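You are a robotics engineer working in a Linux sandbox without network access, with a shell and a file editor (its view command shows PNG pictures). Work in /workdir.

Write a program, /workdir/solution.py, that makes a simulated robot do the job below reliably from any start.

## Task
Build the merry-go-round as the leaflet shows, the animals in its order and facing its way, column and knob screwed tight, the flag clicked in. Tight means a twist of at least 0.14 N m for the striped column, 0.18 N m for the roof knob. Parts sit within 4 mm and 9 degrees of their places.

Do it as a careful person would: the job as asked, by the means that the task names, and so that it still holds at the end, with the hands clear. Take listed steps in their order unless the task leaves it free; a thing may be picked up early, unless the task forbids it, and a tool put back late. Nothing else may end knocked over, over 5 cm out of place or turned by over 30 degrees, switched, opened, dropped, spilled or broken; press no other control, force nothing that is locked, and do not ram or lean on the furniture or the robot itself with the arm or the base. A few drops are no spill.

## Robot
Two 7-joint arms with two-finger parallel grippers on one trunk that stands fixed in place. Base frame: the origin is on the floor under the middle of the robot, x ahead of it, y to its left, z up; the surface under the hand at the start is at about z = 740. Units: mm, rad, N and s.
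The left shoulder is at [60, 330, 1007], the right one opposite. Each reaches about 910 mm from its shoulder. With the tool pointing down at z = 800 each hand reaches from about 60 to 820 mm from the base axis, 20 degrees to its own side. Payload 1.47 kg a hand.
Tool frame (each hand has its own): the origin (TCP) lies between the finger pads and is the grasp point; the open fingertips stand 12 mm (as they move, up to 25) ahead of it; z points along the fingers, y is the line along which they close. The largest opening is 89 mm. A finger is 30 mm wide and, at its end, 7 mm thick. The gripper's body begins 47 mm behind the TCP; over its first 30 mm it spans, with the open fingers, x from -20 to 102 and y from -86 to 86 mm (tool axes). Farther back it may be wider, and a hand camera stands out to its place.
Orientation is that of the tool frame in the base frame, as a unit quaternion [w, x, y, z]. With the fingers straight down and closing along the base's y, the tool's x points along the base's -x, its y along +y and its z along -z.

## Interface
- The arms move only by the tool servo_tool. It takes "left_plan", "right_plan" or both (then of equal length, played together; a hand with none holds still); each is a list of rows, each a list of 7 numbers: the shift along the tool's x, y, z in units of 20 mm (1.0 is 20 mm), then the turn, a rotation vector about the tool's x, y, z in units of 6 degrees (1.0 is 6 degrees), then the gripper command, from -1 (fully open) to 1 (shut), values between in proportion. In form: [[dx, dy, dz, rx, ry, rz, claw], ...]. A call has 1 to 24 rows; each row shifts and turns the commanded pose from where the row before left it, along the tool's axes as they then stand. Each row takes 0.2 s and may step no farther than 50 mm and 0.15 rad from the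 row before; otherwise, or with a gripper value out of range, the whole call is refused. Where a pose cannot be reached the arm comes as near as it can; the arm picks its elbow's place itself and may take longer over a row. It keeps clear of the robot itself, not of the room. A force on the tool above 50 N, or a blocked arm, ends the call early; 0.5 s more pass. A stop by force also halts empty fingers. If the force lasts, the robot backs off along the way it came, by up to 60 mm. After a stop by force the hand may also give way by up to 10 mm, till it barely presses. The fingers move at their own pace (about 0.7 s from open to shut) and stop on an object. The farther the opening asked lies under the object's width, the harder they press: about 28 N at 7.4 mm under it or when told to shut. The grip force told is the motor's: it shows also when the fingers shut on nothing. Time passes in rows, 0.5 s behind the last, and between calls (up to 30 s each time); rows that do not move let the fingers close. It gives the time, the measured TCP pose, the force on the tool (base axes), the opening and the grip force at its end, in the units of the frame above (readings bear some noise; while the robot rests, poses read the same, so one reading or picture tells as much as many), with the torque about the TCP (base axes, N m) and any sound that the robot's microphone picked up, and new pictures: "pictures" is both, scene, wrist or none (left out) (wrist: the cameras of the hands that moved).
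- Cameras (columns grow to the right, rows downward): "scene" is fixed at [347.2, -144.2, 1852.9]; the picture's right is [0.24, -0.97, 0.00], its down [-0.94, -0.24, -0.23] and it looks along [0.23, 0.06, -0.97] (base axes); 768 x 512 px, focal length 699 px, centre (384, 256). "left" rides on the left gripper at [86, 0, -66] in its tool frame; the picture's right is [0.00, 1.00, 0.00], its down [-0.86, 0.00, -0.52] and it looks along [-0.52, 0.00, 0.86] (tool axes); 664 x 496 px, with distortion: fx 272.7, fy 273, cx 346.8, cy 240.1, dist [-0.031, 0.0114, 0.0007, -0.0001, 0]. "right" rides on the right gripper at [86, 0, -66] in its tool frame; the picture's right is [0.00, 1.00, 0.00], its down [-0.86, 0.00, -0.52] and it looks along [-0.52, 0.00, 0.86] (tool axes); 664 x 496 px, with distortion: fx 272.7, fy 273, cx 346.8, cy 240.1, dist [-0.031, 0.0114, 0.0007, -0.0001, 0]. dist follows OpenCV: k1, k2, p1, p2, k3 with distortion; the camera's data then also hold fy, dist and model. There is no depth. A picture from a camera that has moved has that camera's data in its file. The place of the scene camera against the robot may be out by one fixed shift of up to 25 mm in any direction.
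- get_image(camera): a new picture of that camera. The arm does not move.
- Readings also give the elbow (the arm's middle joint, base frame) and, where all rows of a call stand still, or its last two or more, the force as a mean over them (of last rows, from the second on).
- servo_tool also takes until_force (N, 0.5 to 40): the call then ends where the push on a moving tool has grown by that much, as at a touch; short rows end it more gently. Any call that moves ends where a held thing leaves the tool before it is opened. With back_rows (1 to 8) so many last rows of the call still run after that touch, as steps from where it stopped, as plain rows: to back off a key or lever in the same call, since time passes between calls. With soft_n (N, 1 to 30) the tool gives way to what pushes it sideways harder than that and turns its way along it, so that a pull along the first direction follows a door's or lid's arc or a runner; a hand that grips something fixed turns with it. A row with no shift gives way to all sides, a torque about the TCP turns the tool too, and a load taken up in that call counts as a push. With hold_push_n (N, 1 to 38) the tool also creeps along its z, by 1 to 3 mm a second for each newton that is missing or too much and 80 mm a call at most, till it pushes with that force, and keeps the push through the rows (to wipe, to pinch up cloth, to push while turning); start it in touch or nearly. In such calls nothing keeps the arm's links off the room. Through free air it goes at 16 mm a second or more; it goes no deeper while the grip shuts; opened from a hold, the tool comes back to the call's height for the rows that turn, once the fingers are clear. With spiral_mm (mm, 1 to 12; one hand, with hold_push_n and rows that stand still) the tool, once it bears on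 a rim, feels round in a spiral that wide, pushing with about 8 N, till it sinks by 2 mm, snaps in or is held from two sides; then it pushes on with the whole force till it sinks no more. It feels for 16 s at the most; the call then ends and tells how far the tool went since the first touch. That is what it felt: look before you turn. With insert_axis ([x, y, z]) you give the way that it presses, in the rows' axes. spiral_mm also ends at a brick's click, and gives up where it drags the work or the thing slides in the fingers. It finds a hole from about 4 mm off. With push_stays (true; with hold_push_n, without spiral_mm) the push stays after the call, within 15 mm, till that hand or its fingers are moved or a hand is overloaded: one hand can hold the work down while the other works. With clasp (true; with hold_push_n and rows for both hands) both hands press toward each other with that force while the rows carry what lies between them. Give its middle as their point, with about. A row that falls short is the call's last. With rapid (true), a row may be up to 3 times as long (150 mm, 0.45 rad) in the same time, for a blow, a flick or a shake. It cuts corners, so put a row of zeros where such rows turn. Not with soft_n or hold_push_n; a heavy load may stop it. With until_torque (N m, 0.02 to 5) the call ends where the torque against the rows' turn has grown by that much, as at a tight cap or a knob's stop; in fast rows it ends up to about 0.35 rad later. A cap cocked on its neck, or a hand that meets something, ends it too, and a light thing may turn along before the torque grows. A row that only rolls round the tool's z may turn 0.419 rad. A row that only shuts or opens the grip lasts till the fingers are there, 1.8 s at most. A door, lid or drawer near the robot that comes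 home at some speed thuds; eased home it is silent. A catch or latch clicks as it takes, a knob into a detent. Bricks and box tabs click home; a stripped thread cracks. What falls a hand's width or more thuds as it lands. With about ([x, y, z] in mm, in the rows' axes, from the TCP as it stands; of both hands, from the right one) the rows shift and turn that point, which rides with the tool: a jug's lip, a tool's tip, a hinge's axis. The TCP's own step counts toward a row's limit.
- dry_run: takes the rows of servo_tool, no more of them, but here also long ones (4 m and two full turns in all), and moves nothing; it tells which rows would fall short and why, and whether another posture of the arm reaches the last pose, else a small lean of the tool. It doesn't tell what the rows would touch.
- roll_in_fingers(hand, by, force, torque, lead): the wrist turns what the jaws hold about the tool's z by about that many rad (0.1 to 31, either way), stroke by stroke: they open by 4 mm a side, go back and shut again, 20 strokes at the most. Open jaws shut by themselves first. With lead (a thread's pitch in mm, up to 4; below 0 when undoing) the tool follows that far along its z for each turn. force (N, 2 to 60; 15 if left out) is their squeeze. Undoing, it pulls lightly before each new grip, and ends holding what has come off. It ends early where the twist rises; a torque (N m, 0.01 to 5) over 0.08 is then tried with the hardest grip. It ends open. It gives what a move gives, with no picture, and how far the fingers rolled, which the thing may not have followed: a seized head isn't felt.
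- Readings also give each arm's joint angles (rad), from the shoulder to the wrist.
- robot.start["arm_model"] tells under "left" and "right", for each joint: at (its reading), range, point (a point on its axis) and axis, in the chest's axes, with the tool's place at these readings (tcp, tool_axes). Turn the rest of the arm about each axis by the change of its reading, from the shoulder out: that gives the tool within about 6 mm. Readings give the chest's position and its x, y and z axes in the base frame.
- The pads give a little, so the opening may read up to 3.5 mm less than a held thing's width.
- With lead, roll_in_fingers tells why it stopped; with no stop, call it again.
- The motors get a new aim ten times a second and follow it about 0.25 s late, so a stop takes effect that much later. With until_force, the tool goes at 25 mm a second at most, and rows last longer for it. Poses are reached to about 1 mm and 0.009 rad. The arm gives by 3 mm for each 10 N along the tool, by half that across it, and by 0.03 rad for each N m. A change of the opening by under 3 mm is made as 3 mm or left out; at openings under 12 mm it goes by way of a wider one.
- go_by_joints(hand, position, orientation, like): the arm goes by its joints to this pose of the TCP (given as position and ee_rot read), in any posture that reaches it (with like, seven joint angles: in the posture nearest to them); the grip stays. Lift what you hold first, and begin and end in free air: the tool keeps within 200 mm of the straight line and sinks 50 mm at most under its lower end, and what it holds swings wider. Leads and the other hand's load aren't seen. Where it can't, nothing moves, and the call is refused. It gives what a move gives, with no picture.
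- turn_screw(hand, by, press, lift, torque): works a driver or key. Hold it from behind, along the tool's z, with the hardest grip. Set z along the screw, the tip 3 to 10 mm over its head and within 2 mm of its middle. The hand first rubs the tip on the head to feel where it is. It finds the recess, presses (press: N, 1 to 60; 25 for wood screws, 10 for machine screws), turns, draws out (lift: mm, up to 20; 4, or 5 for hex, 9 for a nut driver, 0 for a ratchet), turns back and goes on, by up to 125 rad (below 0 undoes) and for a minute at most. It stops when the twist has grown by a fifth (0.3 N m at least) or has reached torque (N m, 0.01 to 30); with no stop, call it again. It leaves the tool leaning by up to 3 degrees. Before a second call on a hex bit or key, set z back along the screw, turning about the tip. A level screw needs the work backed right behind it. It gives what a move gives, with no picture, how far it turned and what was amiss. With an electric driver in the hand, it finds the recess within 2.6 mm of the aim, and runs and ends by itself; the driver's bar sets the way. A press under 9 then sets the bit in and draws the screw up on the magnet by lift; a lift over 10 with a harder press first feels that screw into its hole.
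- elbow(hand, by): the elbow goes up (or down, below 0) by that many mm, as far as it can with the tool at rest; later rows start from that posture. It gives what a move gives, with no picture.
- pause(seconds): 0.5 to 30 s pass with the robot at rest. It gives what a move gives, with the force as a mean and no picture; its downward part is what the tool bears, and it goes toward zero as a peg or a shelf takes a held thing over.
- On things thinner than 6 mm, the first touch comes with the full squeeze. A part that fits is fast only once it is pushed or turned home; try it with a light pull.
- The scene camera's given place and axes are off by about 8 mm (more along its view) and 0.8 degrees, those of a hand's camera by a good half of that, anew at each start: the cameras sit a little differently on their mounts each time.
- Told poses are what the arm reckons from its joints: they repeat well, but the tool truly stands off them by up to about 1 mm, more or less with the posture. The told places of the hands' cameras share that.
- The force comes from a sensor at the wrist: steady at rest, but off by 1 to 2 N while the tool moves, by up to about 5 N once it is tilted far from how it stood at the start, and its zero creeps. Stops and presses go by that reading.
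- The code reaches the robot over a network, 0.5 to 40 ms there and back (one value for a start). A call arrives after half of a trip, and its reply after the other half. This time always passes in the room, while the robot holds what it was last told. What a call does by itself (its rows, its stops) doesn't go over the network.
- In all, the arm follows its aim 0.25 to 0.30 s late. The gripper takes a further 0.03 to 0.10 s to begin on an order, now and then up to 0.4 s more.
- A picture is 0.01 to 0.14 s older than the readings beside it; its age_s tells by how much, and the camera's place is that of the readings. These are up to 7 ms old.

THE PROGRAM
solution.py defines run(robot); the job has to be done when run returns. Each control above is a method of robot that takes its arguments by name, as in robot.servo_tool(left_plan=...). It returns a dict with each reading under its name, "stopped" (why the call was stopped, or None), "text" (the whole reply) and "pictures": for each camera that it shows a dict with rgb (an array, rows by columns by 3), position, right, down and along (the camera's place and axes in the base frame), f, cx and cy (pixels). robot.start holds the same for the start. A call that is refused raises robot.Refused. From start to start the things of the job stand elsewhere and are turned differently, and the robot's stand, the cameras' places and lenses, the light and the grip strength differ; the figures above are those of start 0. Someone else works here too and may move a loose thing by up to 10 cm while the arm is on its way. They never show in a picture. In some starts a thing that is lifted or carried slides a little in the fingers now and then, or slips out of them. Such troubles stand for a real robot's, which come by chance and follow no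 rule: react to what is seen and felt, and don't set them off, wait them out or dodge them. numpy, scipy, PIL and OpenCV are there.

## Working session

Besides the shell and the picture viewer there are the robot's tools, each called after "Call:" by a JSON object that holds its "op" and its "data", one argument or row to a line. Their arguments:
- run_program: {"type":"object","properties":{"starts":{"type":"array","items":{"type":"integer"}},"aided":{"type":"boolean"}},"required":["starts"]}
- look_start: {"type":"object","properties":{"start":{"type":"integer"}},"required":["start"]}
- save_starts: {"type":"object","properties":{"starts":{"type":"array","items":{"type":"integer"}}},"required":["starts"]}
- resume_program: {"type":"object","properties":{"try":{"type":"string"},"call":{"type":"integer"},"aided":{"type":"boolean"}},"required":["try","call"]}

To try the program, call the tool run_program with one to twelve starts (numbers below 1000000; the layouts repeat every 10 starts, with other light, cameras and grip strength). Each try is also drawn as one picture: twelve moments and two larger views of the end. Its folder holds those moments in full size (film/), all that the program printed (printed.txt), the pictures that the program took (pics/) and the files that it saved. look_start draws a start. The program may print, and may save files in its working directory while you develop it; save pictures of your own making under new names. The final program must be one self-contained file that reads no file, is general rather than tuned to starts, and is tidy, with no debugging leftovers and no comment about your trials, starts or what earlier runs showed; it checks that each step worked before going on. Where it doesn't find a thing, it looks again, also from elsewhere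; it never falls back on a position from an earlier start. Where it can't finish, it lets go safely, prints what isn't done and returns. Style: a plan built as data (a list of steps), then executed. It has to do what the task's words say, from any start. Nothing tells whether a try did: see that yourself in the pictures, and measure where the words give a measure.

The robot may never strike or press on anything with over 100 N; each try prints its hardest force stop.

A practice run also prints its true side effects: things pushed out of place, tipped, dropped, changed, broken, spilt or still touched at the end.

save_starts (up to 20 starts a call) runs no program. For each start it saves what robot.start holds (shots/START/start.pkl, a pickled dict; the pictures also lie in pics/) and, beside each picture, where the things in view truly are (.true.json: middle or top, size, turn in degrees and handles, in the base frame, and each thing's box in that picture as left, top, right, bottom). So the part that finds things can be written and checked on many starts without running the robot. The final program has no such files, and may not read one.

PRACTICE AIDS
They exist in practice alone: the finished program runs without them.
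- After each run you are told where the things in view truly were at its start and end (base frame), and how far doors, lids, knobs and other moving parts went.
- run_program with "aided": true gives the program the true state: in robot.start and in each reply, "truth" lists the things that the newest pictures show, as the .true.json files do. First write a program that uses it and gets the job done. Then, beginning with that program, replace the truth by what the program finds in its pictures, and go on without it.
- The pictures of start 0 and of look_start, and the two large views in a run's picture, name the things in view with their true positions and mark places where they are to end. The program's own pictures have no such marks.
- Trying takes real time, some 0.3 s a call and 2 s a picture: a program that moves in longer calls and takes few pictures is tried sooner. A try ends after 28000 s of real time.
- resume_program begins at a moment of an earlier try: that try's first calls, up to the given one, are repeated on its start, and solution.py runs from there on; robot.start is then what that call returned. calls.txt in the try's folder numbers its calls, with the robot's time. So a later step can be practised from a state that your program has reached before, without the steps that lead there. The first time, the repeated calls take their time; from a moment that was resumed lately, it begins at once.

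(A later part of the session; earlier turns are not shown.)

```bash
cd /workdir && cat dev/80_builder.py
```

```text
# ---------------------------------------------------------------------------------------------------- getting about

CAMERA = np.array([86.0, 0.0, -66.0])       # in the tool frame
STATIONS = [  # rounds of places to look from: x, y and the heading, all toward the arm's own side, and the tilt
    [(330, 170, 0, 30), (560, 170, 0, 30), (560, 430, 10, 30), (330, 430, 20, 30)],
    [(450, 520, 50, 25), (660, 330, 0, 20), (640, 120, -25, 30), (400, 60, -50, 25), (380, 300, 0, 0)],
]


class Scout:
    """Moves the arms through free air, and finds out with their cameras where things are."""

    def __init__(self, robot, names):
        self.arms = [Arm(robot, 'right'), Arm(robot, 'left')]
        self.table = Table(names)

    def other(self, arm):
        return self.arms[arm is self.arms[0]]

    def space(self, arm, *without):
        other = self.other(arm)
        hand = apply(other.tool, np.vstack([box_corners(box) for box in hand_boxes(other.gap)]))
        return Space([hand, *self.table.clouds(arm.load, *without)])

    def glide(self, arm, goal):
        """Takes the hand to the goal by the first route that the arm can follow; tells whether there is one."""
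        carry = sorted({self.table.headroom(arm.load, line(arm.aim, goal)), OVER_ALL}) if arm.load else []
        legs = next((legs for legs in routes(arm, goal, self.space(arm), carry) if arm.can_follow(sum(legs, []))), [])
        for leg in legs:
            if not arm.follow(leg + leg[-1:]):
                if 'force' in str(arm.reply['stopped']):
                    raise Trouble(f'the {arm.side} hand met something on its way')
                return False
            arm.raise_elbow()
        return bool(legs)

    def unwind(self, arm):
        """Takes the arm into its easiest posture, stage by stage, rearing it on the way as far as need be."""
        easy, space = arm.joints.solve([arm.home])[0][0], self.space(arm)
        for rear in (0, 0.25, 0.5, 0.8):
            now = arm.read('joint angles')
            shares = np.linspace(0, 1, 2 + int(np.abs(easy - now).max() / 0.1))
            q = now + np.outer(shares, easy - now)
            q[:, 1] -= rear * np.sin(math.pi * shares ** 0.7)
            way = arm.joints.forward(q)[0]
            if min(underside(arm, T) for T in way) > OVER_ALL and space.lets_pass(arm, way, 25, q):
                for stage in q[-7:0:-6][::-1]:
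                    arm.swing(stage)
                if arm.swing(easy):
                    return
        raise Trouble(f'the {arm.side} hand cannot get clear')

    def travel(self, arm, goal):
        """Takes the hand to the goal; if need be by way of its easiest posture, taken high over everything."""
        if self.glide(arm, goal):
            return
        top = max([TABLE_Z + 130] + [apply(part.pose, part.shape.corners)[:, 2].max() for part in self.table.toy])
        for floor in (FLOORS[0], top + 70):
            ways = [line(arm.aim, T) for T in ways_up(arm, arm.aim, floor, self.space(arm))]
            arm.follow(next((way for way in ways if arm.can_follow(way)), ways[0] if ways else []))
        self.unwind(arm)
        if not self.glide(arm, goal):
            raise Trouble(f'the {arm.side} hand has no free way')

    def set_fingers(self, arm, gap):
        """Sets their gap, after lifting the hand to where they have room to move."""
        space, gaps = self.space(arm), np.linspace(arm.gap, gap, 4)
        spots = (T for floor in (0, *FLOORS) for T in ways_up(arm, arm.aim, floor, space))
        spot = next((T for T in spots if min(space.hand_room(T, gap) for gap in gaps) > 13), arm.aim)
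        if apart(arm.aim, spot)[0] > 1:
            arm.go([spot])
        arm.set_gap(gap)

    def visit(self, arm, goal):
        """A picture from there, in a list that is empty if the hand cannot get there."""
        if arm.joints.solve([goal])[1][0] > 6 or self.space(arm).room(arm, goal) < 20:
            return []
        try:
            self.travel(arm, goal)
        except (Dropped, Moved):
            raise
        except Trouble:
            return []
        return [arm.look()]

    def park(self, arm):
        """Takes the arm out of the way, and back into its easiest posture."""
        if apart(arm.aim, arm.home)[0] > 10:
            self.travel(arm, arm.home)
            arm.set_gap(FULL_GAP)
        if np.abs(arm.read('joint angles') - arm.joints.solve([arm.home])[0][0]).max() > 0.6:
            self.unwind(arm)

    def scan(self, arm, stations):
        self.park(self.other(arm))
        views = []
        for x, y, facing, tilt in stations:
            facing = rad(facing) * arm.outward
            views += self.visit(arm, pose((x, y * arm.outward, 1085), hand_rotation(facing, rad(tilt), facing)))
        return views

    def regard(self, arm, point, facing, tilt, toward, distance):
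        """Looks at a point; the angles are in degrees, and the headings count from the way to it from the shoulder."""
        ahead = heading(point - arm.joints.shoulder)
        R = hand_rotation(ahead + rad(facing), rad(tilt), ahead + rad(toward))
        return self.visit(arm, pose(point - R @ (CAMERA + distance * unit((-0.3, 0, 1))), R))

    def calibrate_camera(self, arm):
        """Calibrates on the big round parts; returns the pictures taken for that."""
        marks, views, sightings = [self.table[name] for name in ('base', 'platform', 'roof')], [], []
        for stations in STATIONS:
            views += self.scan(arm, stations)
            sightings = [sighting for part in marks for sighting in sight(views, part)]
            if any(part is marks[0] for _, part, _ in sightings):
                break
        else:
            raise Trouble('the base is nowhere to be seen')
        calibrate(arm, sightings)
        more = [view for angles in ((-100, 20, 0, 290), (0, 15, 0, 270), (100, 20, 0, 290), (60, 45, 60, 330),
                                    (-60, 45, -60, 330)) for view in self.regard(arm, marks[0].middle, *angles)]
        arm.mount = np.eye(4)
        calibrate(arm, sightings + [sighting for part in marks for sighting in sight(more, part)])
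        self.park(arm)
        return views + [arm.look()], more

    def survey(self):
        table, (wide, near) = self.table, zip(*(self.calibrate_camera(arm) for arm in self.arms[::-1]))
        views = sum(wide, [])
        table['base'].built = True
        table['leaflet'].pose = find_leaflet(views, table['leaflet'])[0]
        table.discover(views)
        table.discover(sum(near, []))
        for part in table.missing:
            if part.pose is None and part.name != 'holder':
                self.seek(part)

    def look_round(self, spot, distance):
        """Pictures of a spot from up to three sides."""
        arm = min(self.arms, key=lambda arm: norm(arm.joints.shoulder - spot))
        self.park(self.other(arm))
        angles = ((0, 20, 0), (50, 35, 0), (-50, 35, 0), (0, -15, 0), (110, 25, 0), (-110, 25, 0),
                  (0, 45, 30), (30, 55, 60), (-30, 55, 60), (0, 55, 150), (0, -40, 0))
        return list(itertools.islice((view for facing, tilt, more in angles
                                      for view in self.regard(arm, spot, facing, tilt, facing, distance + more)), 3))

    def look_about(self, spot):
        """Sets of pictures: round the spot if there is one, then of all the table."""
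        if spot is not None:
            yield self.look_round(spot, 300)
        for stations, arm in itertools.product(STATIONS[::-1], self.arms):
            yield self.scan(arm, stations)

    def seek(self, part):
        """Looks for a part from one place after another, and makes out from close by how it lies."""
        part.pose = None
        for views in self.look_about(part.lost_at):
            self.table.discover(views)
            views = [] if part.pose is None else self.look_round(part.middle, 170 + part.shape.radius)
            if self.table.examine(views, part):
                part.lost_at = None
                return self.table.check_neighbours(views, part)

    def whereabouts(self, name):
        """The loose parts of that name whose places are known, after a search for those that were lost."""
        parts = self.table.all(name, built=False)
        for part in parts:
            if part.pose is None or part.lost_at is not None:
                self.seek(part)
        if all(part.pose is None for part in parts):
            raise Trouble(f'the {name} is nowhere to be seen')
        return [part for part in parts if part.pose is not None]

    def inspect(self, arm, part):
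        """Measures a part of the toy from above with this arm's camera; tells how well the picture bears it out."""
        self.park(self.other(arm))
        point = apply(part.pose, part.heart)
        for angles in ((0, 25, 0, 230), (40, 35, 40, 260), (-40, 35, -40, 260), (0, 45, 0, 320)):
            for view in self.regard(arm, point, *angles):
                if self.table.track_toy(view):
                    return self.table.track_upright(view, part)
        raise Trouble('the toy is not where it was')

    def confirm(self, arm, part):
        """Checks in pictures that the part has stayed in its place."""
        view = arm.look()
        self.table.track_toy(view)
        if self.table.track_upright(view, part) > FOUND or self.inspect(arm, part) > FOUND:
            return
        views, place, slot = self.look_round(part.middle, 250), part.pose, part.slot
        score = search(views, part, place, self.table.parts, 2, present=True)[1]
        if score < FOUND:
            part.lose()
            self.table.discover(views)
            if score < SEEN - 0.05 if part.pose is None else norm(part.middle - apply(place, part.heart)) > 5:
                raise Trouble(f'the {part.name} is not in its place')
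            part.built, part.pose, part.slot, part.lost_at = True, place, slot, None

    def confirm_animals(self, arm):
        """Checks, before the roof hides them, that none of them has come off, with or without its pole."""
        table, view = self.table, arm.look()
        for pole, animal in itertools.product(table.all('pole', built=True), table.riders):
            if animal is not pole and animal.slot == pole.slot:
                if search([view], animal, animal.pose, table.parts, 4, present=True)[1] < SEEN:
                    try:
                        self.confirm(arm, animal)
                    except Trouble:
                        self.confirm(arm, pole)
                        raise


# ---------------------------------------------------------------------------------------------------- handling parts

def clicked(sounds):
    """Whether something has clicked home, and not popped out since."""
    return re.findall('snap|click|pop', ' '.join(sounds))[-1:] in (['snap'], ['click'])


def pecks(spacing):
    """Offsets in rings round the aim, for feeling where a part goes in."""
    grid = [spacing * (a * level(0) + b * level(math.pi / 3))
            for a, b in itertools.product(range(-2, 3), repeat=2) if abs(a + b) < 3]
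    return sorted(grid, key=lambda offset: (round(norm(offset) / spacing), heading(offset)))


class Handler(Scout):
    """Picks parts up, and puts them where they belong."""

    def approach(self, arm, part, grip):
        """Brings the open hand round the part, measuring the part on the way."""
        self.park(self.other(arm))
        self.set_fingers(arm, grip.opening)
        self.travel(arm, backed(part.pose @ grip.pick, HOVER))
        for distance in (30, 0):
            before, view = part.pose, arm.look()
            if not part.built:
                if not self.table.relocate(view, part):
                    part.lose()
                self.table.review(view, part)
            elif self.table.track_toy(view):
                self.table.track_upright(view, part)
            else:
                self.inspect(arm, part)
                raise Moved('the toy has been moved')
            if part.pose is None or part.strayed(before):
                raise Moved(f'the {part.name} has been moved')
            goal = part.pose @ grip.pick
            way = [backed(goal, distance + 25), backed(goal, distance)]
            if min(self.space(arm).hand_room(T, grip.opening) for T in way + [goal]) < TIGHT - 1.5:
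                raise Moved(f'there is no room beside the {part.name}')
            arm.go(line(arm.aim, way[0]) + line(way[0], way[1], 12 if distance else 4), until_force=8)
        arm.correct(goal)

    def pick(self, arm, part, grip):
        self.approach(arm, part, grip)
        arm.set_gap(0)
        if abs(arm.gap - grip.width) > 3.5 if grip.final else not 6 < arm.gap < grip.opening - 5:
            arm.set_gap(grip.opening)
            part.lose()
            raise Trouble(f'the fingers did not get hold of the {part.name}')
        hold = inv(arm.tool) @ part.pose
        hold = turned(hold, turn_between((hold @ grip.tool)[:3, 1], Y), apply(hold, grip.point))
        arm.load, arm.grip = part, replace(grip, width=min(arm.gap, grip.width))
        arm.hold = shifted(hold, -Y * apply(hold, grip.point)[1])
        arm.taken_from, arm.sounds = part.pose, []
        self.lift(arm)
        part.built, part.slot = False, None

    def lift(self, arm):
        """Lifts the load till it is clear of what it stood in or on; sideways first if something hangs over it."""
        space, start, part = self.space(arm), arm.aim, arm.load
        rise = next((rise for rise in (25, 40, 60, 80, 100)
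                     if space.part_room(part, shifted(part.pose, Z * (rise - 10))) > 6), 25)
        free = not (part.racked or part.built)
        back = -start[:3, 2] / max(-start[2, 2], 0.5) * (1, 1, 0)
        asides = [0 * X] + [length * level(k * math.pi / 4) for length in (15, 35) for k in range(8) if free]
        ways = [[shifted(start, aside + slant * height + Z * height) for height in (3, rise / 2, rise, max(rise, 60))]
                for aside in asides for slant in (0 * X, back * free)]
        ways = [way for way in ways if min(space.hand_room(T, arm.gap) for T in way) > TIGHT - 1.5] or ways[1:2]
        way = min(ways, key=lambda way: norm((way[-1] - start)[:2, 3]) / 20 + sum(
            max(0, 3 - space.part_room(part, T @ arm.hold)) for T in trail([start, *way], 6)))
        arm.go(line(start, shifted(start, Z * 3), 1.5) + line(shifted(start, Z * 3), way[0], 8) + way[1:3])

    def lookout(self, view, site):
        """A pose near the site from which the camera sees it past the hand and its load (None if there is none)."""
        arm, space = view.arm, self.space(view.arm)
        R, target = (site.pose @ inv(arm.hold))[:3, :3], apply(site.pose, Z * site.travel)
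        ball, options = 16 * np.vstack([np.eye(3), -np.eye(3)]), []
        for distance, pitch, side in itertools.product(range(140, 350, 30), (0.5, 0.3, 0.8, 0.1), (0, 0.25, -0.25)):
            spot = CAMERA + distance * unit((-pitch, side, 1))
            probes, T = apply(view.tool, spot + ball), pose(target - R @ spot, R)
< truncated lines 291-515 >
...           best = min(best, choice, key=lambda choice: choice.cost)
            if best.arm:
                self.failures.append((best.arm, best.grip.name))
                self.pick(best.arm, part, best.grip)
                self.set_down(best.arm, best.site)
                self.failures.pop()
                return True
        return False

    def escapes(self, part, space):
        """Straight ways along the table that take a part out into free room, the most promising first."""
        cloud, spot = apply(part.pose, part.shape.cloud), self.free_spot(part, np.sign(part.middle[1]))
        outline, (low, high) = cloud[ConvexHull(cloud[:, :2]).vertices, :2], np.percentile(cloud[:, 2], (0, 100)) + 3
        things = space.points[(space.points[:, 2] < high) & (np.linalg.norm(space.points - part.middle, axis=1) < 350)]
        limits = np.where(things[:, 2] < low, math.inf, np.maximum(depths(outline, things) + 1, -6))
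        rolls = part.kind.period == ROUND and abs(part.pose[2, 2]) < 0.5
        angles, ways = [angle for angle in range(0, 360, 9) if not rolls or angle % 180 in (0, 9, 18, 162, 171)], []
        for length, angle in itertools.product(range(40, 201, 20), angles):
            way = length * level(heading(part.pose[:, 2]) + rad(angle))
            room = -depths(outline + way[:2], things).max(initial=-50)
            gain = norm(part.middle[:2] - spot) - norm(part.middle[:2] + way[:2] - spot)
            if room > 8 and gain > -60 and (depths(np.vstack([outline, outline + way[:2]]), things) < limits).all():
                ways.append((4 * room + gain - length / 3, angle, way))
        ways.sort(key=lambda option: -option[0])
        return [way for k, (_, angle, way) in enumerate(ways) if sum(other[1] == angle for other in ways[:k]) % 4 == 0]

    def best_clutch(self, part):
        """The best choice for carrying a part to a free spot in a rough grip."""
        spots = self.stopovers(part, part.resting(part.pose[2, :3]), np.sign(part.middle[1]))
        return self.best(grips_on([part], False, part.clutches()), spots[::2])

    def drags(self, part):
        """Choices for dragging a part under the fingertips; their costs count how hard it is to take afterward."""
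        start, space = part.pose, Space(self.table.clouds(part))
        takes = grips_on([part], False, part.presses(space))
        for way in self.escapes(part, space)[:12]:
            poses = line(start, shifted(start, way), 10)
            choice = self.best(takes, [Site(None, poses[-1])])
            if choice.arm and min(space.hand_room(T @ choice.grip.pick, 0) for T in poses) > TIGHT:
                part.pose = poses[-1]
                choice.cost = choice.cost / 2 + min(self.best_clutch(part).cost, 15)
                part.pose = start
                yield choice

    def drag(self, arm, part, press, way):
        self.approach(arm, part, press)
        if not arm.shift(-Z * 12, 0.8, until_force=3) and arm.shift(-Z * 2.5):
            arm.shift(way, 6, until_force=12)
        arm.shift(Z * 8, 2)
        self.let_go(arm)
        part.pose = shifted(part.pose, way)

    def haul(self, part):
        """Gets a part out into free room, carried or dragged; tells whether a hand could get at it."""
        choice = min([self.best_clutch(part), *itertools.islice(self.drags(part), 5)], key=lambda choice: choice.cost)
        if not choice.arm:
            return False
        self.failures.append((choice.arm, choice.grip.name))
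        if choice.grip.width:
            self.pick(choice.arm, part, choice.grip)
            self.set_down(choice.arm, choice.site)
        else:
            self.drag(choice.arm, part, choice.grip, choice.site.pose[:3, 3] - part.pose[:3, 3])
        part.lose()
        return True

    def best_side(self, part):
        """A round part on its head is the same from all sides; this is the pose for it that suits the hands best."""
        spots = [spot for side in (1, -1) for spot in self.stopovers(part, part.resting(part.kind.falls[0]), side)]
        return min([part.moved(part.pose, part.middle, rad(yaw)) for yaw in range(0, 360, 30)],
                   key=lambda T: self.cost_from(T, part, spots))

    def take_off_beside(self, part):
        """Takes an animal or a bare pole off the platform, as near to the part as it can; tells whether it could."""
        riders = [rider for rider in self.table.riders if rider.slot is not None]
        topmost = {rider.slot: rider for rider in sorted(riders, key=lambda rider: rider.name != 'pole')}.values()
        nearest = sorted(topmost, key=lambda rider: norm(rider.middle - part.middle))
        return any(self.relay(rider, rider.handy, math.inf) for rider in nearest[:2])

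    def dig_out(self, part):
        """For a part that has fallen on the platform: turns it to the front, or else clears the way to it."""
        table, axis = self.table, self.table['base'].middle
        if part not in table.strays or table['roof'].built or not table.all('pole', built=True):
            return False
        angle = wrap(heading(-axis) - heading(part.middle - axis))
        if abs(angle) > 0.9:
            self.spin(np.clip(angle, -SQUARE, SQUARE))
            return True
        while self.take_off_beside(part) and not self.haul(part):
            pass
        raise Trouble(f'the {part.name} lay hemmed in on the platform')

    def make_handy(self, part, cost):
        """Moves a part that is awkward to take, or turns over one that has fallen; tells whether it did anything."""
        if part.kind.period == ROUND and part.pose[2, 2] < -0.99:
            part.pose = self.best_side(part)
        if self.relay(part, part.handy, cost):
            return True
        stances = [part.pose, *(part.resting(up) for up in part.kind.falls)]
        detours = (self.relay(part, stance, cost, part.handy) for stance in stances)
        return cost == math.inf and (any(detours) or self.haul(part) or self.dig_out(part))

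    def clear_site(self):
        """Moves those of the last parts away that no hand could get at once the toy has grown."""
        table = self.table
        hull = np.vstack([table['base'].pose[:3, 3] + Z * z + SHAPES['roof'].cloud for z in range(45, 166, 20)])
        for part in (table[name] for name in ('crown ring', 'knob', 'flag')):
            if part.pose is not None and self.best(grips_on([part], False), [Site(None, part.pose)], hull).cost > 8:
                self.relay(part, part.pose, math.inf)

    def spin(self, angle):
        """Turns the platform by the top of a pole; if a pad can push it along, the fingers need not shut."""
        table, options, axis = self.table, [], self.table['platform'].pose[:3, 3]
        for arm, pole, grip in itertools.product(self.arms, table.all('pole', built=True), POLE_PUSHERS):
            ends = [turned(pole.pose @ grip.tool, Z * angle * share, axis) for share in (0, 0.5, 1)]
            q, strain = arm.joints.solve([backed(ends[0], HOVER), *ends])
            if np.abs(np.diff(q[:, 6])).max() < 2 and strain.max() < math.inf:
                space = self.space(arm)
                room = min(space.hand_room(backed(ends[0], distance), grip.opening) for distance in (0, 30, 60))
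                options.append((strain.max() + crowding(room) + grip.cost / 3 + 3 * (grip.name[1] % 180 != 0)
                                + 3 * self.failures.count((arm, grip.name)), arm, pole, grip))
        cost, arm, pole, grip = min(options, key=lambda option: option[0], default=(math.inf,) + (None,) * 3)
        if cost == math.inf:
            raise Trouble('no hand can turn the platform')
        self.failures.append((arm, grip.name))
        self.approach(arm, pole, grip)
        arm.set_gap(0 if grip.name[1] % 180 else 13)
        start, axis, shares = arm.aim, table['platform'].pose[:3, 3], np.minimum(np.linspace(0.05, 1.1, 22), 1)
        arm.follow([turned(start, Z * angle * share, axis) for share in shares], until_force=12)
        table.spin(wrap(heading(arm.tool[:3, 3] - axis) - heading(start[:3, 3] - axis)))
        self.let_go(arm)
        table.track_toy(arm.look())
        self.failures.pop()

    def fit(self, step):
        """Puts the step's part in its place; returns the arm, which is still round it, and the part."""
        choice = self.fetch(step)
        arm, part, site = choice.arm, choice.part, choice.site
        for last in (False, True):
            try:
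                self.line_up(arm, site)
                self.enter(arm, site, step)
                self.lower(arm, site)
                break
            except Dropped:
                if norm((part.lost_at - apply(site.pose, part.heart))[:2]) > 8:
                    raise
                break                   # it fell right over its place, and may well be in it
            except Trouble as trouble:
                if last or isinstance(trouble, Moved) or not site.host.built:
                    raise
        if step.host == 'pole':
            self.table.straighten(site.host)
        part.built, part.slot, part.pose = True, site.slot, site.pose
        self.failures.clear()
        return arm, part

    def release(self, arm, part, step):
        """All that a part needs which is held by its own weight."""
        self.let_go(arm)
        return arm

    def straddle(self, arm, part, ways):
        """Lets go of a part of the toy, and comes back to it from above; returns the arm that does so."""
        self.empty(arm)
        self.confirm(arm, part)
        choice = self.best([(part, grip) for grip in ways], [Site(None, part.pose)])
        if choice.cost == math.inf:
            raise Trouble(f'no hand can get over the {part.name}')
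        self.failures.append((choice.arm, choice.grip.name))
        self.approach(choice.arm, part, choice.grip)
        return choice.arm

    def turn_tight(self, arm, part, step):
        """Turns what is between the fingers till it has run down its thread and is tight."""
        arm.load = None
        for _ in range(5):
            report = arm.do('roll_in_fingers', by=31, lead=PITCH, torque=TWIST)
            slip = re.search(r'at about ([\d.]+) N m', report)
            part.turns += float(re.search(r'fingers rolled: ([\d.]+)', report)[1]) / (2 * math.pi)
            if 'rose to the torque' in report or slip and float(slip[1]) > step.torque + 0.02:
                break
        else:
            raise Trouble(f'the {part.name} does not come tight')
        arm.opening = arm.gap
        if part.turns * PITCH < step.thread / 2:
            arm.do('roll_in_fingers', by=-2 * math.pi * part.turns, lead=-PITCH)
            part.turns = 0.0
            raise Trouble(f'the {part.name} binds on its thread')
        part.pose = pose(apply(self.table[step.host].pose, Z * step.seat), part.pose[:3, :3])
        return self.release(arm, part, step)

    def screw_column(self, arm, column, step):
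        """The fingers only just reach the column's body, with the palm right over the top of its rod."""
        arm = self.straddle(arm, column, COLUMN_TURNERS)
        if arm.shift(-Z * 16, 1, until_force=3):
            raise Trouble('the column is not standing on its stud')
        arm.shift(Z * 1.5)
        return self.turn_tight(arm, column, step)

    def screw_knob(self, arm, knob, step):
        if not arm.load:
            arm = self.straddle(arm, knob, [grip for grip in knob.kind.grips if grip.final])
        return self.turn_tight(arm, knob, step)

    def push_home(self, arm, depth):
        """Pushes down ever harder till a click is heard; tells whether one was."""
        for force in (12, 22, 32, 39):
            if not clicked(arm.sounds):
                arm.shift(-Z * depth, depth / 23.5, until_force=force)
                arm.relax()
        return clicked(arm.sounds)

    def click_in(self, arm, flag, step):
        """Pushes the flag home while it is in the fingers, or else with their tips on its top."""
        if not (arm.load and self.push_home(arm, 28)):
            arm = self.straddle(arm, flag, FLAG_PRESSERS)
            arm.set_gap(0)
            home = self.push_home(arm, 22)
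            arm.shift(Z * 15)
            if not home:
                raise Trouble('the flag does not click')
        return self.release(arm, flag, step)

    def put_back(self, arm):
        """Sets the load down where it was taken from, or else on a free spot."""
        part, was = arm.load, arm.taken_from
        back = Site(None, was, 14.0 * (part.kind.lift > 0 and was[2, 2] > 0.98))
        sites = [back] * bool(back.travel or self.space(arm).part_room(part, was) > 5)
        sites += [site for side in (1, -1) for site in self.stopovers(part, part.resting(was[2, :3]), side)]
        efforts = [self.effort(arm, site) + 5 * (site is not back) for site in sites]
        for k in np.argsort(efforts)[:3]:
            if arm.load and efforts[k] < math.inf and self.safely(self.set_down, arm, sites[k]):
                part.lose()

    def let_down(self, arm):
        """Lowers the load, however it hangs, onto a free spot."""
        part, space = arm.load, self.space(arm)
        self.glide(arm, part.moved(arm.aim @ arm.hold, self.free_spot(part, arm.outward)) @ inv(arm.hold))
        way = line(arm.aim, shifted(arm.aim, Z * (TABLE_Z - arm.aim[2, 3])), 5)
        postures = arm.joints.solve(way)[0]
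        rooms = [min(space.hand_room(T, arm.gap), space.arm_room(arm, [q])) for T, q in zip(way, postures)]
        arm.follow(way[:np.argmax(np.less(rooms, TIGHT))], until_force=4)
        self.let_go(arm)
        part.lose()

    def empty(self, arm):
        """Frees the hand; a loose part is put down before the fingers open."""
        if arm.load and not arm.load.built and arm.taken_from is not None:
            self.put_back(arm)
        if arm.load and not arm.load.built:
            self.let_down(arm)
        if arm.load or self.space(arm).room(arm, arm.aim) < 15:
            self.let_go(arm)

    @staticmethod
    def safely(action, *arguments):
        """Tells whether the action went through. Whatever ends it must not keep the hands from being freed."""
        try:
            action(*arguments)
        except Exception as trouble:
            print(f'{type(trouble).__name__}: {trouble}')
            return False
        return True

    def recover(self):
        for arm in self.arms:
            self.safely(self.empty, arm)

    def attempt(self, job):
        """Has one more try at what is left of a job."""
        job.tries += 1
        if not job.placed:
            (job.arm, job.part), job.fast, job.checked = self.fit(job.step), False, False
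        if not job.fast:
            job.arm, job.fast = job.step.finish(self, job.arm, job.part, job.step), True
        self.confirm(job.arm, job.part)
        job.checked = True
        self.failures.clear()

    def stand_clear(self):
        self.recover()
        for arm in self.arms:
            self.safely(self.park, arm)
```

```bash
cd /workdir && sed -n 286,520p dev/80_builder.py
```

```text
        R, target = (site.pose @ inv(arm.hold))[:3, :3], apply(site.pose, Z * site.travel)
        ball, options = 16 * np.vstack([np.eye(3), -np.eye(3)]), []
        for distance, pitch, side in itertools.product(range(140, 350, 30), (0.5, 0.3, 0.8, 0.1), (0, 0.25, -0.25)):
            spot = CAMERA + distance * unit((-pitch, side, 1))
            probes, T = apply(view.tool, spot + ball), pose(target - R @ spot, R)
            if (view.shows(probes).all()
                    and not hidden(arm.load.shape, arm.load.pose, view.eye[:3, 3], probes).any()
                    and not any(hidden(part.shape, part.pose, apply(T, CAMERA), target[None] + Z * 15)[0]
                                for part in self.table.toy if part is not site.host)):
                options.append(T)
        strains = arm.joints.solve(options)[1] if options else []
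        return next((T for limit in (1.5, 6) for T, strain in zip(options, strains)
                     if strain < limit and space.room(arm, T) > 18 and list(ways_up(arm, T, FLOORS[1], space))), None)

    def measure(self, view, site):
        """Measures the site with the camera of the hand that carries a part to it, and tells so; or else the other."""
        arm, table = view.arm, self.table
        lookout = None if arm.load.broad else self.lookout(view, site)
        if lookout is None:
            table.track_toy(self.other(arm).look(), ROUGHLY)
            return False
        self.travel(arm, lookout)
        view = arm.look()
        table.track_load(view)
        if not table.track_toy(view):
            self.inspect(arm, site.host)
        elif 0 < table.track_upright(view, site.host) < SEEN - 0.15 and site.host.name == 'pole':
            self.confirm(arm, site.host)
        return True

    def effort(self, arm, site):
        """What it costs the arm to bring its load down on a site."""
        first, last = site.above @ inv(arm.hold), shifted(site.pose, Z * 2) @ inv(arm.hold)
        return Ways(arm, self.space(arm), [(first, last, arm.gap + RELEASE)]).cost(0)

    def line_up(self, arm, site):
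        """Brings the load over its site, after measuring both."""
        table, view, planned, measured = self.table, arm.look(), site.pose, False
        table.track_load(view)
        for _ in range(3):
            measured = site.host and (measured or self.measure(view, site))
            if apart(planned, site.pose)[0] > 12 and self.effort(arm, site) > 9:
                raise Moved('the toy has been moved')
            if site.host and arm.slip > 18:
                raise Moved(f'the {arm.load.name} has slid to the fingertips')
            self.travel(arm, site.above @ inv(arm.hold))
            before, view = site.pose, arm.look()
            if site.host and not (measured and table.track_toy(view, ROUGHLY)):
                table.track_toy(self.other(arm).look(), ROUGHLY)
            slid, moved = table.track_load(view)[0] > 6, apart(before, site.pose)[0] > 6
            if not (slid or moved):
                return
            measured = measured and not moved

    def sink(self, arm, site, bottom):
        """Lowers the load to that height over its seat, giving way if pushed aside; tells whether it got there."""
        free = arm.read('contact_force')
        for _ in range(5):
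            left = site.height(arm.load) - bottom
            if left < 12 or arm.shift(-Z * (left - 5), 3, until_force=6):
                arm.shift(-Z * (site.height(arm.load) - bottom + 2), 1, until_force=4)
            if site.height(arm.load) < bottom + 2:
                return True
            arm.follow([shifted(arm.aim, -Z * 3)] * 2)
            push = arm.read('contact_force') - free
            blocked = push[2] > 3.3
            if blocked and norm(push[:2]) < 1.2:
                break
            aside = 0.2 * push[:2].clip(-6, 6) + 0.6 * blocked * unit(push[:2])
            arm.follow([shifted(arm.aim, np.r_[aside, 3.5 * blocked])] * 2)
        return False

    def starts_thread(self, arm):
        """Turns the load half round under a light push, and tries with a light pull whether a thread holds it."""
        axis, back = arm.load.pose[:3, 3], max(0.0, 0.5 - arm.read('joint angles')[6])
        arm.follow([turned(arm.aim, Z * angle, axis) for angle in np.linspace(0, back, 2 + int(back / 0.13))])
        arm.follow([turned(arm.aim, -Z * angle, axis) for angle in np.linspace(0, 3, 23)], hold_push_n=4)
        arm.shift(Z * 1.2)
        return not arm.shift(Z * 13, 0.6, until_force=6.5)

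    def enter(self, arm, site, step):
        """Feels round the site till the load goes in. Where the way in is too short to tell by, a thread has to."""
        for offset in pecks(1.2 * step.play):
            start = shifted(site.pose, Z * (site.travel + 5) + offset) @ inv(arm.hold)
            arm.go(line(arm.aim, start, 8))
            arm.correct(start)
            sunk = self.sink(arm, site, max(site.travel - 8, site.travel / 5))
            if self.starts_thread(arm) if site.travel < 4 else sunk:
                return
            arm.shift(Z * (site.travel + 5 - site.height(arm.load)), 2, until_force=7)
            if step.host == 'pole':     # a miss may have turned the platform, or swivelled the animal
                view = arm.look()
                self.table.track_load(view)
                self.table.track_toy(view, ROUGHLY)
        arm.shift(Z * CLEAR, 4, until_force=7)
        raise Trouble(f'the {step.part} does not go in')

    def lower(self, arm, site):
        """Slides the load down to its seat. Where it jams, rocking the hand swivels it straight between the fingers."""
        for _ in range(3):
            if self.sink(arm, site, 0.5) or site.height(arm.load) < 7:
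                return
            start, pivot = arm.aim, apply(arm.load.pose, Z * 15)
            for lean in (0.12, -0.12, 0.07, -0.07, 0):
                arm.follow(line(arm.aim, turned(start, start[:3, 1] * lean, pivot), 2), until_force=10)

    def let_go(self, arm, opening=0.0):
        arm.load = None
        arm.relax()
        arm.set_gap(max(arm.gap + RELEASE, opening))
        arm.go(line(arm.aim, backed(arm.aim, 45), 10))

    def set_down(self, arm, site):
        part = arm.load
        self.line_up(arm, site)
        arm.go([shifted(site.pose @ inv(arm.hold), Z * (site.travel + 8))])
        self.lower(arm, site)
        self.let_go(arm, arm.grip.opening - 4)
        part.pose = site.pose
        if site.pose[2, :3] @ arm.taken_from[2, :3] < 0.97:
            part.lose()                 # it has been turned over, and may have tipped on


# ---------------------------------------------------------------------------------------------------- building

PITCH = 1.25                # of both threads
TWIST = 0.26                # N m; what they are tightened with
ROD_TOP, PALM = 152.6, 47.2
COLUMN_TURNERS = grips((0, 0, ROD_TOP - PALM + 9 - fingertip(32)), 32, 0, ALL_ROUND, (0,))
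FLAG_PRESSERS = grips((0, 0, 68), 0, 0, ALL_ROUND, (0, 12, 24))
POLE_PUSHERS = grips((0, 0, 104), 10, 6, FOUR_SIDES, (0, 15, 30))


class Builder(Handler):
    """Carries out the steps of the plan."""

    def __init__(self, robot):
        super().__init__(robot, ['leaflet', 'base', 'platform', 'roof', 'column', 'elephant', 'rabbit', 'lion',
                                 'crown ring', 'flag', 'bearing ring', 'pony', *['pole'] * 4, 'knob', 'holder'])
        self.failures = []      # the arms and grips with which something went wrong

    def sites(self, step):
        table, seat = self.table, pose(Z * (step.seat + step.thread))
        poles = table.all('pole', built=True)
        if step.part == 'pole':
            return [Site(table['platform'], hole(slot) @ turned(seat, Z * k * SQUARE, Z), step.travel, slot)
                    for slot in range(4) for k in range(4) if all(pole.slot != slot for pole in poles)]
        if step.host == 'pole':
            firsts = [part.slot - RIDERS.index(part.name) for part in table.toy if part.name in RIDERS]
            return [Site(pole, turned(seat, Z * SQUARE, Z), step.travel, pole.slot) for pole in poles
                    if all(pole.slot == (first + RIDERS.index(step.part)) % 4 for first in firsts)]
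        return [Site(table[step.host], turned(seat, Z * rad(yaw), Z), step.travel) for yaw in ALL_ROUND]

    def best(self, takes, sites, *obstacles):
        parts = {part for part, _ in takes}
        spaces = [Space([*self.table.clouds(*gone), *obstacles]) for gone in ((), parts if len(parts) == 1 else ())]
        return choose(self.arms, *spaces, takes, sites, self.failures)

    def arrange(self, takes, step):
        """The best choice for a step, also counting on turns of the platform."""
        poles = self.table.all('pole', built=True)
        for pole in poles:
            self.table.straighten(pole)
        best = self.best(takes, self.sites(step))
        for angle in (45, -45, 90, -90, 135, -135, 180) if poles and step.host in ('platform', 'pole') else ():
            toll = 1.5 + abs(angle) / 150
            if best.cost > toll + 1.8:
                self.table.spin(rad(angle))
                choice = self.best(takes, self.sites(step))
                self.table.spin(-rad(angle))
                best = min(best, replace(choice, cost=choice.cost + toll, spin=angle), key=lambda choice: choice.cost)
        return best

    def fetch(self, step):
        """Gets the step's part into a hand that can fit it; if need be, the part or the platform is moved first."""
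        bearable = 9
        for _ in range(8):
            parts = self.whereabouts(step.part)
            choice = self.arrange(grips_on(parts, final=True), step)
            try:
                if choice.cost > bearable and self.make_handy((self.table.strays + parts)[0], choice.cost):
                    bearable = 1e3
                elif choice.cost == math.inf:
                    break
                elif choice.spin:
                    self.spin(rad(np.clip(choice.spin, -90, 90)))
                else:
                    if choice.part.broad:
                        self.inspect(choice.arm, choice.site.host)
                        self.confirm_animals(choice.arm)
                    self.failures.append((choice.arm, choice.grip.name))
                    self.pick(choice.arm, choice.part, choice.grip)
                    return choice
            except Moved:
                if any(arm.load for arm in self.arms):
                    raise
                self.failures.clear()
        raise Trouble(f'the {step.part} cannot be picked up')

    def free_spot(self, part, side):
        """A place for the part on the left (1) or right (-1) of the table, with room round it and in easy reach."""
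        spots = np.array(list(itertools.product(range(380, 661, 20), side * np.arange(0, 481, 20))), float)
        room = cKDTree(np.vstack(self.table.clouds(part))[:, :2]).query(spots)[0] - part.shape.radius
        room = np.minimum(room, np.linalg.norm(spots - self.table['base'].middle[:2], axis=1) - 190)
        merit = np.minimum(room, 60) - np.linalg.norm(spots - (450, 0), axis=1) / 10 - 1e3 * (room < 25)
        return spots[np.argmax(merit)]

    def stopovers(self, part, stance, side):
        """Poses for the part on a free spot, turned this way and that."""
        spot = self.free_spot(part, side)
        return [Site(None, part.moved(stance, spot, rad(yaw))) for yaw in range(0, 360, 45)]

    def cost_from(self, T, part, sites, final=False):
        """What it would cost to bring the part to one of the sites if it had the pose T."""
        was, part.pose = part.pose, T
        cost = self.best(grips_on([part], final), sites).cost
        part.pose = was
        return cost

    def relay(self, part, stance, cost, onward=None):
        """Sets the part down in a stance where it costs less than that to take it, either for fitting it or for
        bringing it into the onward stance; tells whether it could."""
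        best, takes = Choice(cost - 2), grips_on([part], final=False)
        for side in sorted((1, -1), key=lambda side: -side * part.middle[1]):
            ends = self.stopovers(part, onward, side) if onward is not None else None
            for spot in self.stopovers(part, stance, side):
                choice = self.best(takes, [spot])
                if choice.cost < math.inf:
                    choice.cost = choice.cost / 3 + self.cost_from(spot.pose, part, ends or [spot], final=not ends)
                best = min(best, choice, key=lambda choice: choice.cost)
            if best.arm:
                self.failures.append((best.arm, best.grip.name))
                self.pick(best.arm, part, best.grip)
                self.set_down(best.arm, best.site)
                self.failures.pop()
```

```bash
cd /workdir && cat dev/70_table.py dev/75_choose.py dev/90_plan.py
```

```text
# ---------------------------------------------------------------------------------------------------- the table

NUDGE = 150.0               # how far from where it was a part is looked for first
ROUGHLY = 7.0               # how far off a poor view of the toy may be
OVER_ALL = TABLE_Z + 95     # the height that clears every loose part


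class Table:
    """What is known of the things on the table, kept up to date from pictures."""

    def __init__(self, names):
        self.parts = [Part(name) for name in names]

    def __getitem__(self, name):
        return next(part for part in self.parts if part.name == name)

    def all(self, name, built):
        return [part for part in self.parts if part.name == name and part.built == built]

    @property
    def toy(self):
        return [part for part in self.parts if part.built]

    @property
    def riders(self):
        """The platform, and the parts of the toy that turn with it."""
        return [part for part in self.toy if part.name == 'platform' or part.slot is not None]

    @property
    def loose(self):
        return [part for part in self.parts if part.pose is not None and part.kind.grips and not part.built]

    @property
    def strays(self):
        """The loose parts that have fallen on the platform."""
        platform = self['platform']
        return [part for part in self.loose if platform.built and norm(part.middle - platform.middle) < 95]

    @property
    def missing(self):
        return [part for part in self.parts if part.pose is None]

    def clouds(self, *without):
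        return [apply(part.pose, part.shape.cloud) for part in self.parts
                if part.pose is not None and part not in without]

    def headroom(self, load, way):
        """The height at which a load passes over the loose parts along a way, even if they have been moved since."""
        near = [part for part in self.loose if part is not load and not part.racked
                and min(norm(T[:2, 3] - part.middle[:2]) for T in way) < 100 + part.shape.radius + load.shape.radius]
        top = max((apply(part.pose, part.shape.corners)[:, 2].max() for part in near), default=TABLE_Z + 15)
        return OVER_ALL if self.missing else min(OVER_ALL, top + 20)

    def carry(self, parts, change):
        for part in parts:
            part.pose = change @ part.pose

    def spin(self, angle):
        self.carry(self.riders + self.strays, turned(np.eye(4), Z * angle, self['platform'].pose[:3, 3]))

    def straighten(self, pole):
        """Takes a pole of the toy to stand upright; it has some play in its hole."""
        pole.pose = self['platform'].pose @ hole(pole.slot) @ pose(Z * POLE_FOOT)

    def discover(self, views):
        """Looks in the pictures for the parts whose places are not known."""
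        for name in dict.fromkeys(part.name for part in self.missing if part.name not in ('leaflet', 'holder')):
            wanted = [part for part in self.missing if part.name == name]
            for part, T in zip(wanted, find(views, wanted[0], wanted[0].stances, self.parts, len(wanted))):
                part.pose = T
        poles, holder = self.all('pole', built=False), self['holder']
        if holder.pose is None and sum(pole.pose is not None for pole in poles) == 4:
            holder.pose = find_holder(views, holder, poles, self.parts)[0]
            for pole in poles:
                pole.pose = pose(pole.pose[:3, 3], holder.pose[:3, :3])

    def examine(self, views, part):
        """Makes out in pictures from close by how a part lies that was found from afar; tells whether it is there."""
        rough, part.pose = part.pose, None
        self.discover(views)
        if part.pose is None and views:
            T, score = polish(views, part, rough, self.parts, True)
            part.pose = T if score > FOUND else None
        return part.pose is not None

    def relocate(self, view, part):
        """Measures a loose part anew, at its old place or near it; tells whether the picture shows it."""
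        best = settle([view], part, part.pose, self.parts, 3, True)
        if best[1] < (SEEN if part.name == 'pole' else 0.78):
            rivals = [search([view], part, T, self.parts, present=True)
                      for T in find([view], part, [part.pose], self.parts, 3, True)]
            rivals = [(T, score - 0.05) for T, score in [locate([view], part, part.pose, self.parts, 9, True), *rivals]
                      if apart(T, part.pose)[0] < (NUDGE if score > FOUND + 0.04 else 15)]
            best = max([best, *rivals], key=lambda result: result[1] - 0.04 * apart(result[0], part.pose)[1])
        part.pose = best[0] if best[1] > SEEN - 0.04 else part.pose
        return best[1] > SEEN - 0.04

    def review(self, view, *but):
        """Follows up the loose parts that are no longer where the picture should show them."""
        for part in self.loose:
            limit = SEEN - 0.1 if part.name == 'pole' else FOUND
            if (part not in but and view.scale(part.middle) > 0.55
                    and Edges(view, part, part.pose, self.parts).share > 0.8
                    and search([view], part, part.pose, self.parts, 4, present=True)[1] < limit):
                self.relocate(view, part)

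    def check_neighbours(self, views, fallen):
        """A part that falls may push others aside, topple them or knock them off the platform."""
        toy_in_sight = any(self.track_toy(view, ROUGHLY) for view in views)
        for part in self.loose + self.riders[1:] * toy_in_sight:
            clear = [view for view in views if Edges(view, part, part.pose, self.parts).share > 0.6]
            if part is fallen or len(clear) < 2:
                continue
            was = part.pose, part.built, part.slot, None
            T, score = settle(clear, part, part.pose, self.parts, 3, True)
            if score > (SEEN if part.racked or part.built else 0.7):
                part.pose = part.pose if part.built else T
                continue
            part.lose()
            self.discover(views)
            if was[1] and (part.pose is None or part.pose[2, 2] > 0.95 and part.pose[2, 3] > TABLE_Z + 30):
                part.pose, part.built, part.slot, part.lost_at = was
            elif part.pose is None:
                part.pose = was[0]

    def toy_shift(self, view):
        """How far the toy has been shifted along the table, judged by its round parts."""
        def best(offset, span):
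            self.carry(self.toy, pose(offset))
            others = [part for part in self.parts if part.slot is None]
            sets = list(filter(None, (Edges(view, part, part.pose, others, 140) for part in others if part.built)))
            self.carry(self.toy, pose(-offset))
            shift, score = best_shift(sets, span, present=span < 10)
            return offset + shift, evidence(sets, score)

        tries = [best(np.r_[x, y, 0], 21) for x, y in itertools.product(range(-120, 121, 40), repeat=2)
                 if math.hypot(x, y) < 130]
        for count, span in ((6, 10), (3, 4)):
            tries = [best(offset, span) for offset, _ in sorted(tries, key=lambda result: -result[1])[:count]]
        return max(tries, key=lambda result: result[1])[0]

    def track_toy(self, view, ignore=0.0):
        """Measures where the toy stands and how its platform is turned; shifts of less than `ignore` are left out."""
        broad = [part for part in self.toy if part.broad]
        anchor = broad[-1] if broad[-1].name != 'roof' or view.eye[2, 3] > broad[-1].pose[2, 3] + 40 else broad[-2]
        poles = self.all('pole', built=True) * (anchor.name == 'platform')
        model = Part('platform', platform_shape(tuple(pole.slot for pole in poles))) if poles else anchor
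        others = [part for part in self.parts if part is not anchor and part not in poles]
        T, score = settle([view], model, anchor.pose, others, 4, True)
        if 0 < score < 0.86:
            shift = self.toy_shift(view)
            self.carry(self.toy, pose(shift))
            rival = locate([view], model, anchor.pose, others, 4, True)
            self.carry(self.toy, pose(-shift))
            if rival[1] > max(score + 0.03, FOUND if norm(shift) > 10 else SEEN):
                T, score = rival
        turn = wrap(heading(T[:, 0]) - heading(anchor.pose[:, 0]), SQUARE) * (anchor.name == 'platform')
        if score > SEEN and max(apart(anchor.pose, T)[0], abs(turn) * HOLE_RADIUS) > ignore:
            self.move_toy(anchor, T)
            if 0 < len(poles) < 4:
                self.move_toy(anchor, refine([view], anchor, on_table(anchor.pose), self.parts, (2, 1.5)))
            if poles:
                self.track_riders(view)
        return score > SEEN

    def track_riders(self, view):
        """The platform looks the same after a quarter turn: only what stands on it tells which way round it is."""
        riders, weights = [part for part in self.riders if part.slot is not None], [0.2, 0, 0, 0]
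        for quarter in range(4):
            scores = [search([view], part, part.pose, self.parts, 2, present=True)[1] for part in riders]
            weights[quarter] += sum(score - 0.45 for score in scores if score)
            self.spin(SQUARE)
        self.spin(SQUARE * np.argmax(weights) * (len(riders) != 4))

    def move_toy(self, anchor, T):
        self.carry(self.toy, pose(np.r_[T[:2, 3] - anchor.pose[:2, 3], 0]))
        if anchor.name == 'platform':
            self.spin(wrap(heading(T[:, 0]) - heading(anchor.pose[:, 0]), SQUARE))

    def track_upright(self, view, part):
        """Measures how a pole leans, or else the toy's place by this part; tells how well the picture fits."""
        lean, play = (0.025, 0.3) if part.name == 'pole' else (0.002, 1.5)
        if part.name == 'pole':
            self.straighten(part)
        guess = Guess(part.pose, part.pose @ pose(Z * 8), (play, play, 0.4, lean, lean, 0.015))
        T = refine([view], part, guess, self.parts, (5, 3.5, 2.5, 1.5))
        score = search([view], part, T, self.parts, present=True)[1]
        if score > SEEN and part.name == 'pole':
            part.pose = T
        elif score > SEEN and part.slot is None and Edges(view, part, T, self.parts).share > 0.6:
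            self.carry(self.toy, pose(np.r_[(apply(T, part.heart) - part.middle)[:2], 0]))
        return score

    def track_load(self, view):
        """Measures how the part sits in the hand; tells how far it has slid.

        A slide straight down is readily believed; any other takes a clear gain in the picture, a swivel a clearer one.
        A part that has all but slipped out may be left hanging far down, and askew.
        """
        arm, part = view.arm, view.arm.load
        frame, believed = view.tool @ pose(apply(arm.hold, arm.grip.point)), view.tool @ arm.hold

        def fit(T, slide=0.5, swivel=0.004):
            return refine([view], part, Guess(T, frame, (slide, 0.3, slide, 0.004, swivel, 0.01)), ())

        def best(angles, depths):
            swung = [turned(believed, frame[:3, 1] * rad(angle), frame[:3, 3]) for angle in angles]
            tries = [search([view], part, shifted(T, -Z * depth), (), 8, frame[:3, [0, 2]].T, True)
                     for T in swung for depth in depths]
            return max(tries, key=lambda result: result[1])[0]

        part.pose, thin = fit(believed), 0.2 * (part.name == 'pole')
        sunk = fit(max((shifted(believed, -Z * depth) for depth in (3, 4.5, 6, 7.5, 9, 11)),
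                       key=lambda T: advantage(view, part, T, part.pose, 1)))
        slid, swivelled = fit(best([0], [0]), 4), fit(best(range(-20, 21, 4), [0]), 4, 0.08)
        hanging = fit(best(range(-12, 13, 4), (14, 26)), 4, 0.08)
        rivals = [(sunk, 1, 0.1), (slid, 2, 0.15 + thin), (swivelled, 2, 0.35 + thin)]
        if apply(believed - hanging, part.heart)[2] > 9 and advantage(view, part, hanging, part.pose, 2) > 0.2 + thin:
            rivals.append((hanging, 1, 0.02))
        for rival, pixels, margin in rivals:
            if advantage(view, part, rival, part.pose, pixels) > margin:
                part.pose = rival
        arm.hold = inv(view.tool) @ part.pose
        return apart(believed, part.pose)


# ---------------------------------------------------------------------------------------------------- choosing a grip

HOVER = 85.0                # how far back from its grip the hand stops to look
RELEASE = 8.0               # by how much the fingers open to let go
CLEAR = 24.0                # how high over its entry a part is lined up


@dataclass
class Site:
    """Where a part is to be put: its pose in the frame of the part that takes it, or on the table if there is none."""
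    host: Part
    seat: np.ndarray
    travel: float = 0.0
    slot: int = None

    @property
    def pose(self):
        return self.seat if self.host is None else self.host.pose @ self.seat

    @property
    def above(self):
        """Where the part is lined up."""
        return shifted(self.pose, Z * (self.travel + CLEAR))

    def height(self, part):
        return part.pose[2, 3] - self.pose[2, 3]


@dataclass
class Choice:
    cost: float = math.inf
    arm: Arm = None
    part: Part = None
    grip: Grip = None
    site: Site = None
    spin: int = 0               # the degrees by which the platform has to be turned first


class Ways:
    """Short straight moves of an open hand, each from a first to a last pose, and what they cost an arm."""

    def __init__(self, arm, space, moves):
        self.arm, self.space, self.moves = arm, space, moves
        poses = [T for first, last, _ in moves for T in (first, last, backed(last, 45))] or [arm.home] * 3
        q, strain = arm.joints.solve(poses)
        self.q, self.costs = q[1::3], {}
        self.strains = strain.reshape(-1, 3).max(1) + np.where(np.abs(q[::3] - self.q)[:, 6] > 2, np.inf, 0)

    def cost(self, k):
        if k not in self.costs:
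            first, last, gap = self.moves[k]
            poses = [last, backed(last, 20), backed(last, 45), *(blend(last, first, share) for share in (0.3, 0.6, 1))]
            room = self.space.arm_room(self.arm, self.q[k:k + 1])
            for T in poses:
                room = min(room, self.space.hand_room(T, gap)) if room >= TIGHT else room
            self.costs[k] = self.strains[k] + crowding(room)
        return self.costs[k]


def grips_on(parts, final, ways=None):
    """The pairs of a part and a grip that the table leaves room for; a part of the toy has to be taken square."""
    takes = [(part, grip.over_table(part.pose)) for part in parts
             for grip in (part.kind.grips if ways is None else ways) if grip.final or not final]
    return [(part, grip) for part, grip in takes if grip and (not part.built or np.allclose(grip.pick, grip.tool))]


def choose(arms, space, space_after, takes, sites, failures):
    """The arm, the part, the grip and the site that go together with the least strain and the most room."""
    best = Choice()
    for arm in arms:
        picks = Ways(arm, space, [(backed(part.pose @ grip.pick, HOVER), part.pose @ grip.pick, grip.opening)
                                  for part, grip in takes])
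        usable = list(dict.fromkeys(grip for k, (_, grip) in enumerate(takes) if picks.strains[k] < math.inf))
        places = Ways(arm, space_after, [(site.above @ grip.tool, site.pose @ grip.tool, grip.width + RELEASE)
                                         for grip in usable for site in sites])
        options = []
        for k, (part, grip) in enumerate(takes):
            if picks.strains[k] < math.inf:
                across = max(0, -arm.outward * part.middle[1] - 60)
                extra = grip.cost + 3 * failures.count((arm, grip.name)) + across / 100
                first = usable.index(grip) * len(sites)
                options += [(extra, k, first + n, site) for n, site in enumerate(sites)]
        for extra, k, n, site in sorted(options, key=lambda o: o[0] + picks.strains[o[1]] + places.strains[o[2]]):
            if extra + picks.strains[k] + places.strains[n] >= best.cost - 0.1:
                break
            if extra + picks.cost(k) < best.cost and extra + picks.cost(k) + places.cost(n) < best.cost:
                best = Choice(extra + picks.cost(k) + places.cost(n), arm, *takes[k], site)
    return best


# ---------------------------------------------------------------------------------------------------- the plan

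@dataclass
class Step:
    part: str
    host: str                   # the part that takes it
    seat: float                 # how high over the host's foot its own ends up
    travel: float               # how far it slides from where it enters ...
    thread: float = 0.0         # ... and how far it is then screwed
    torque: float = 0.0         # N m; the least that counts as tight
    play: float = 1.5           # how far off it may be and still go in
    finish: Callable = Builder.release


TRIES = 7                                           # at each step
RIDERS = ('pony', 'elephant', 'rabbit', 'lion')     # as on the leaflet: anticlockwise from above, and facing that way

PLAN = [
    Step('bearing ring', 'base', seat=32, travel=43, play=3),
    Step('platform', 'base', seat=40, travel=35, play=3),
    Step('column', 'base', seat=75, travel=6.5, thread=5, torque=0.14, finish=Builder.screw_column),
    *(Step('pole', 'platform', seat=POLE_FOOT, travel=13.5) for _ in range(4)),
    *(Step(animal, 'pole', seat=26.5, travel=71, play=1) for animal in RIDERS),
    Step('roof', 'column', seat=90, travel=63),
    Step('crown ring', 'column', seat=136, travel=17),
    Step('knob', 'column', seat=144, travel=2, thread=7, torque=0.18, play=1, finish=Builder.screw_knob),
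    Step('flag', 'knob', seat=15, travel=11, play=2, finish=Builder.click_in),
]


@dataclass
class Job:
    """How far a step has got. If its part comes off again, it has to be done anew."""
    step: Step
    tries: int = 0
    arm: Arm = None
    part: Part = None
    fast: bool = False
    checked: bool = False

    @property
    def placed(self):
        return self.part is not None and self.part.built

    @property
    def done(self):
        return self.placed and self.checked


def run(robot):
    builder, jobs = Builder(robot), [Job(step) for step in PLAN]
    surveyed = any(builder.safely(builder.survey) for _ in range(2))
    if surveyed and not builder.safely(builder.clear_site):
        builder.recover()
    while (to_do := [job for job in jobs if not job.done]) and surveyed and to_do[0].tries < TRIES:
        if not builder.safely(builder.attempt, to_do[0]):
            builder.recover()
    builder.stand_clear()
    print('not done: ' + ', '.join(job.step.part for job in to_do) if to_do else 'the merry-go-round is built')
```

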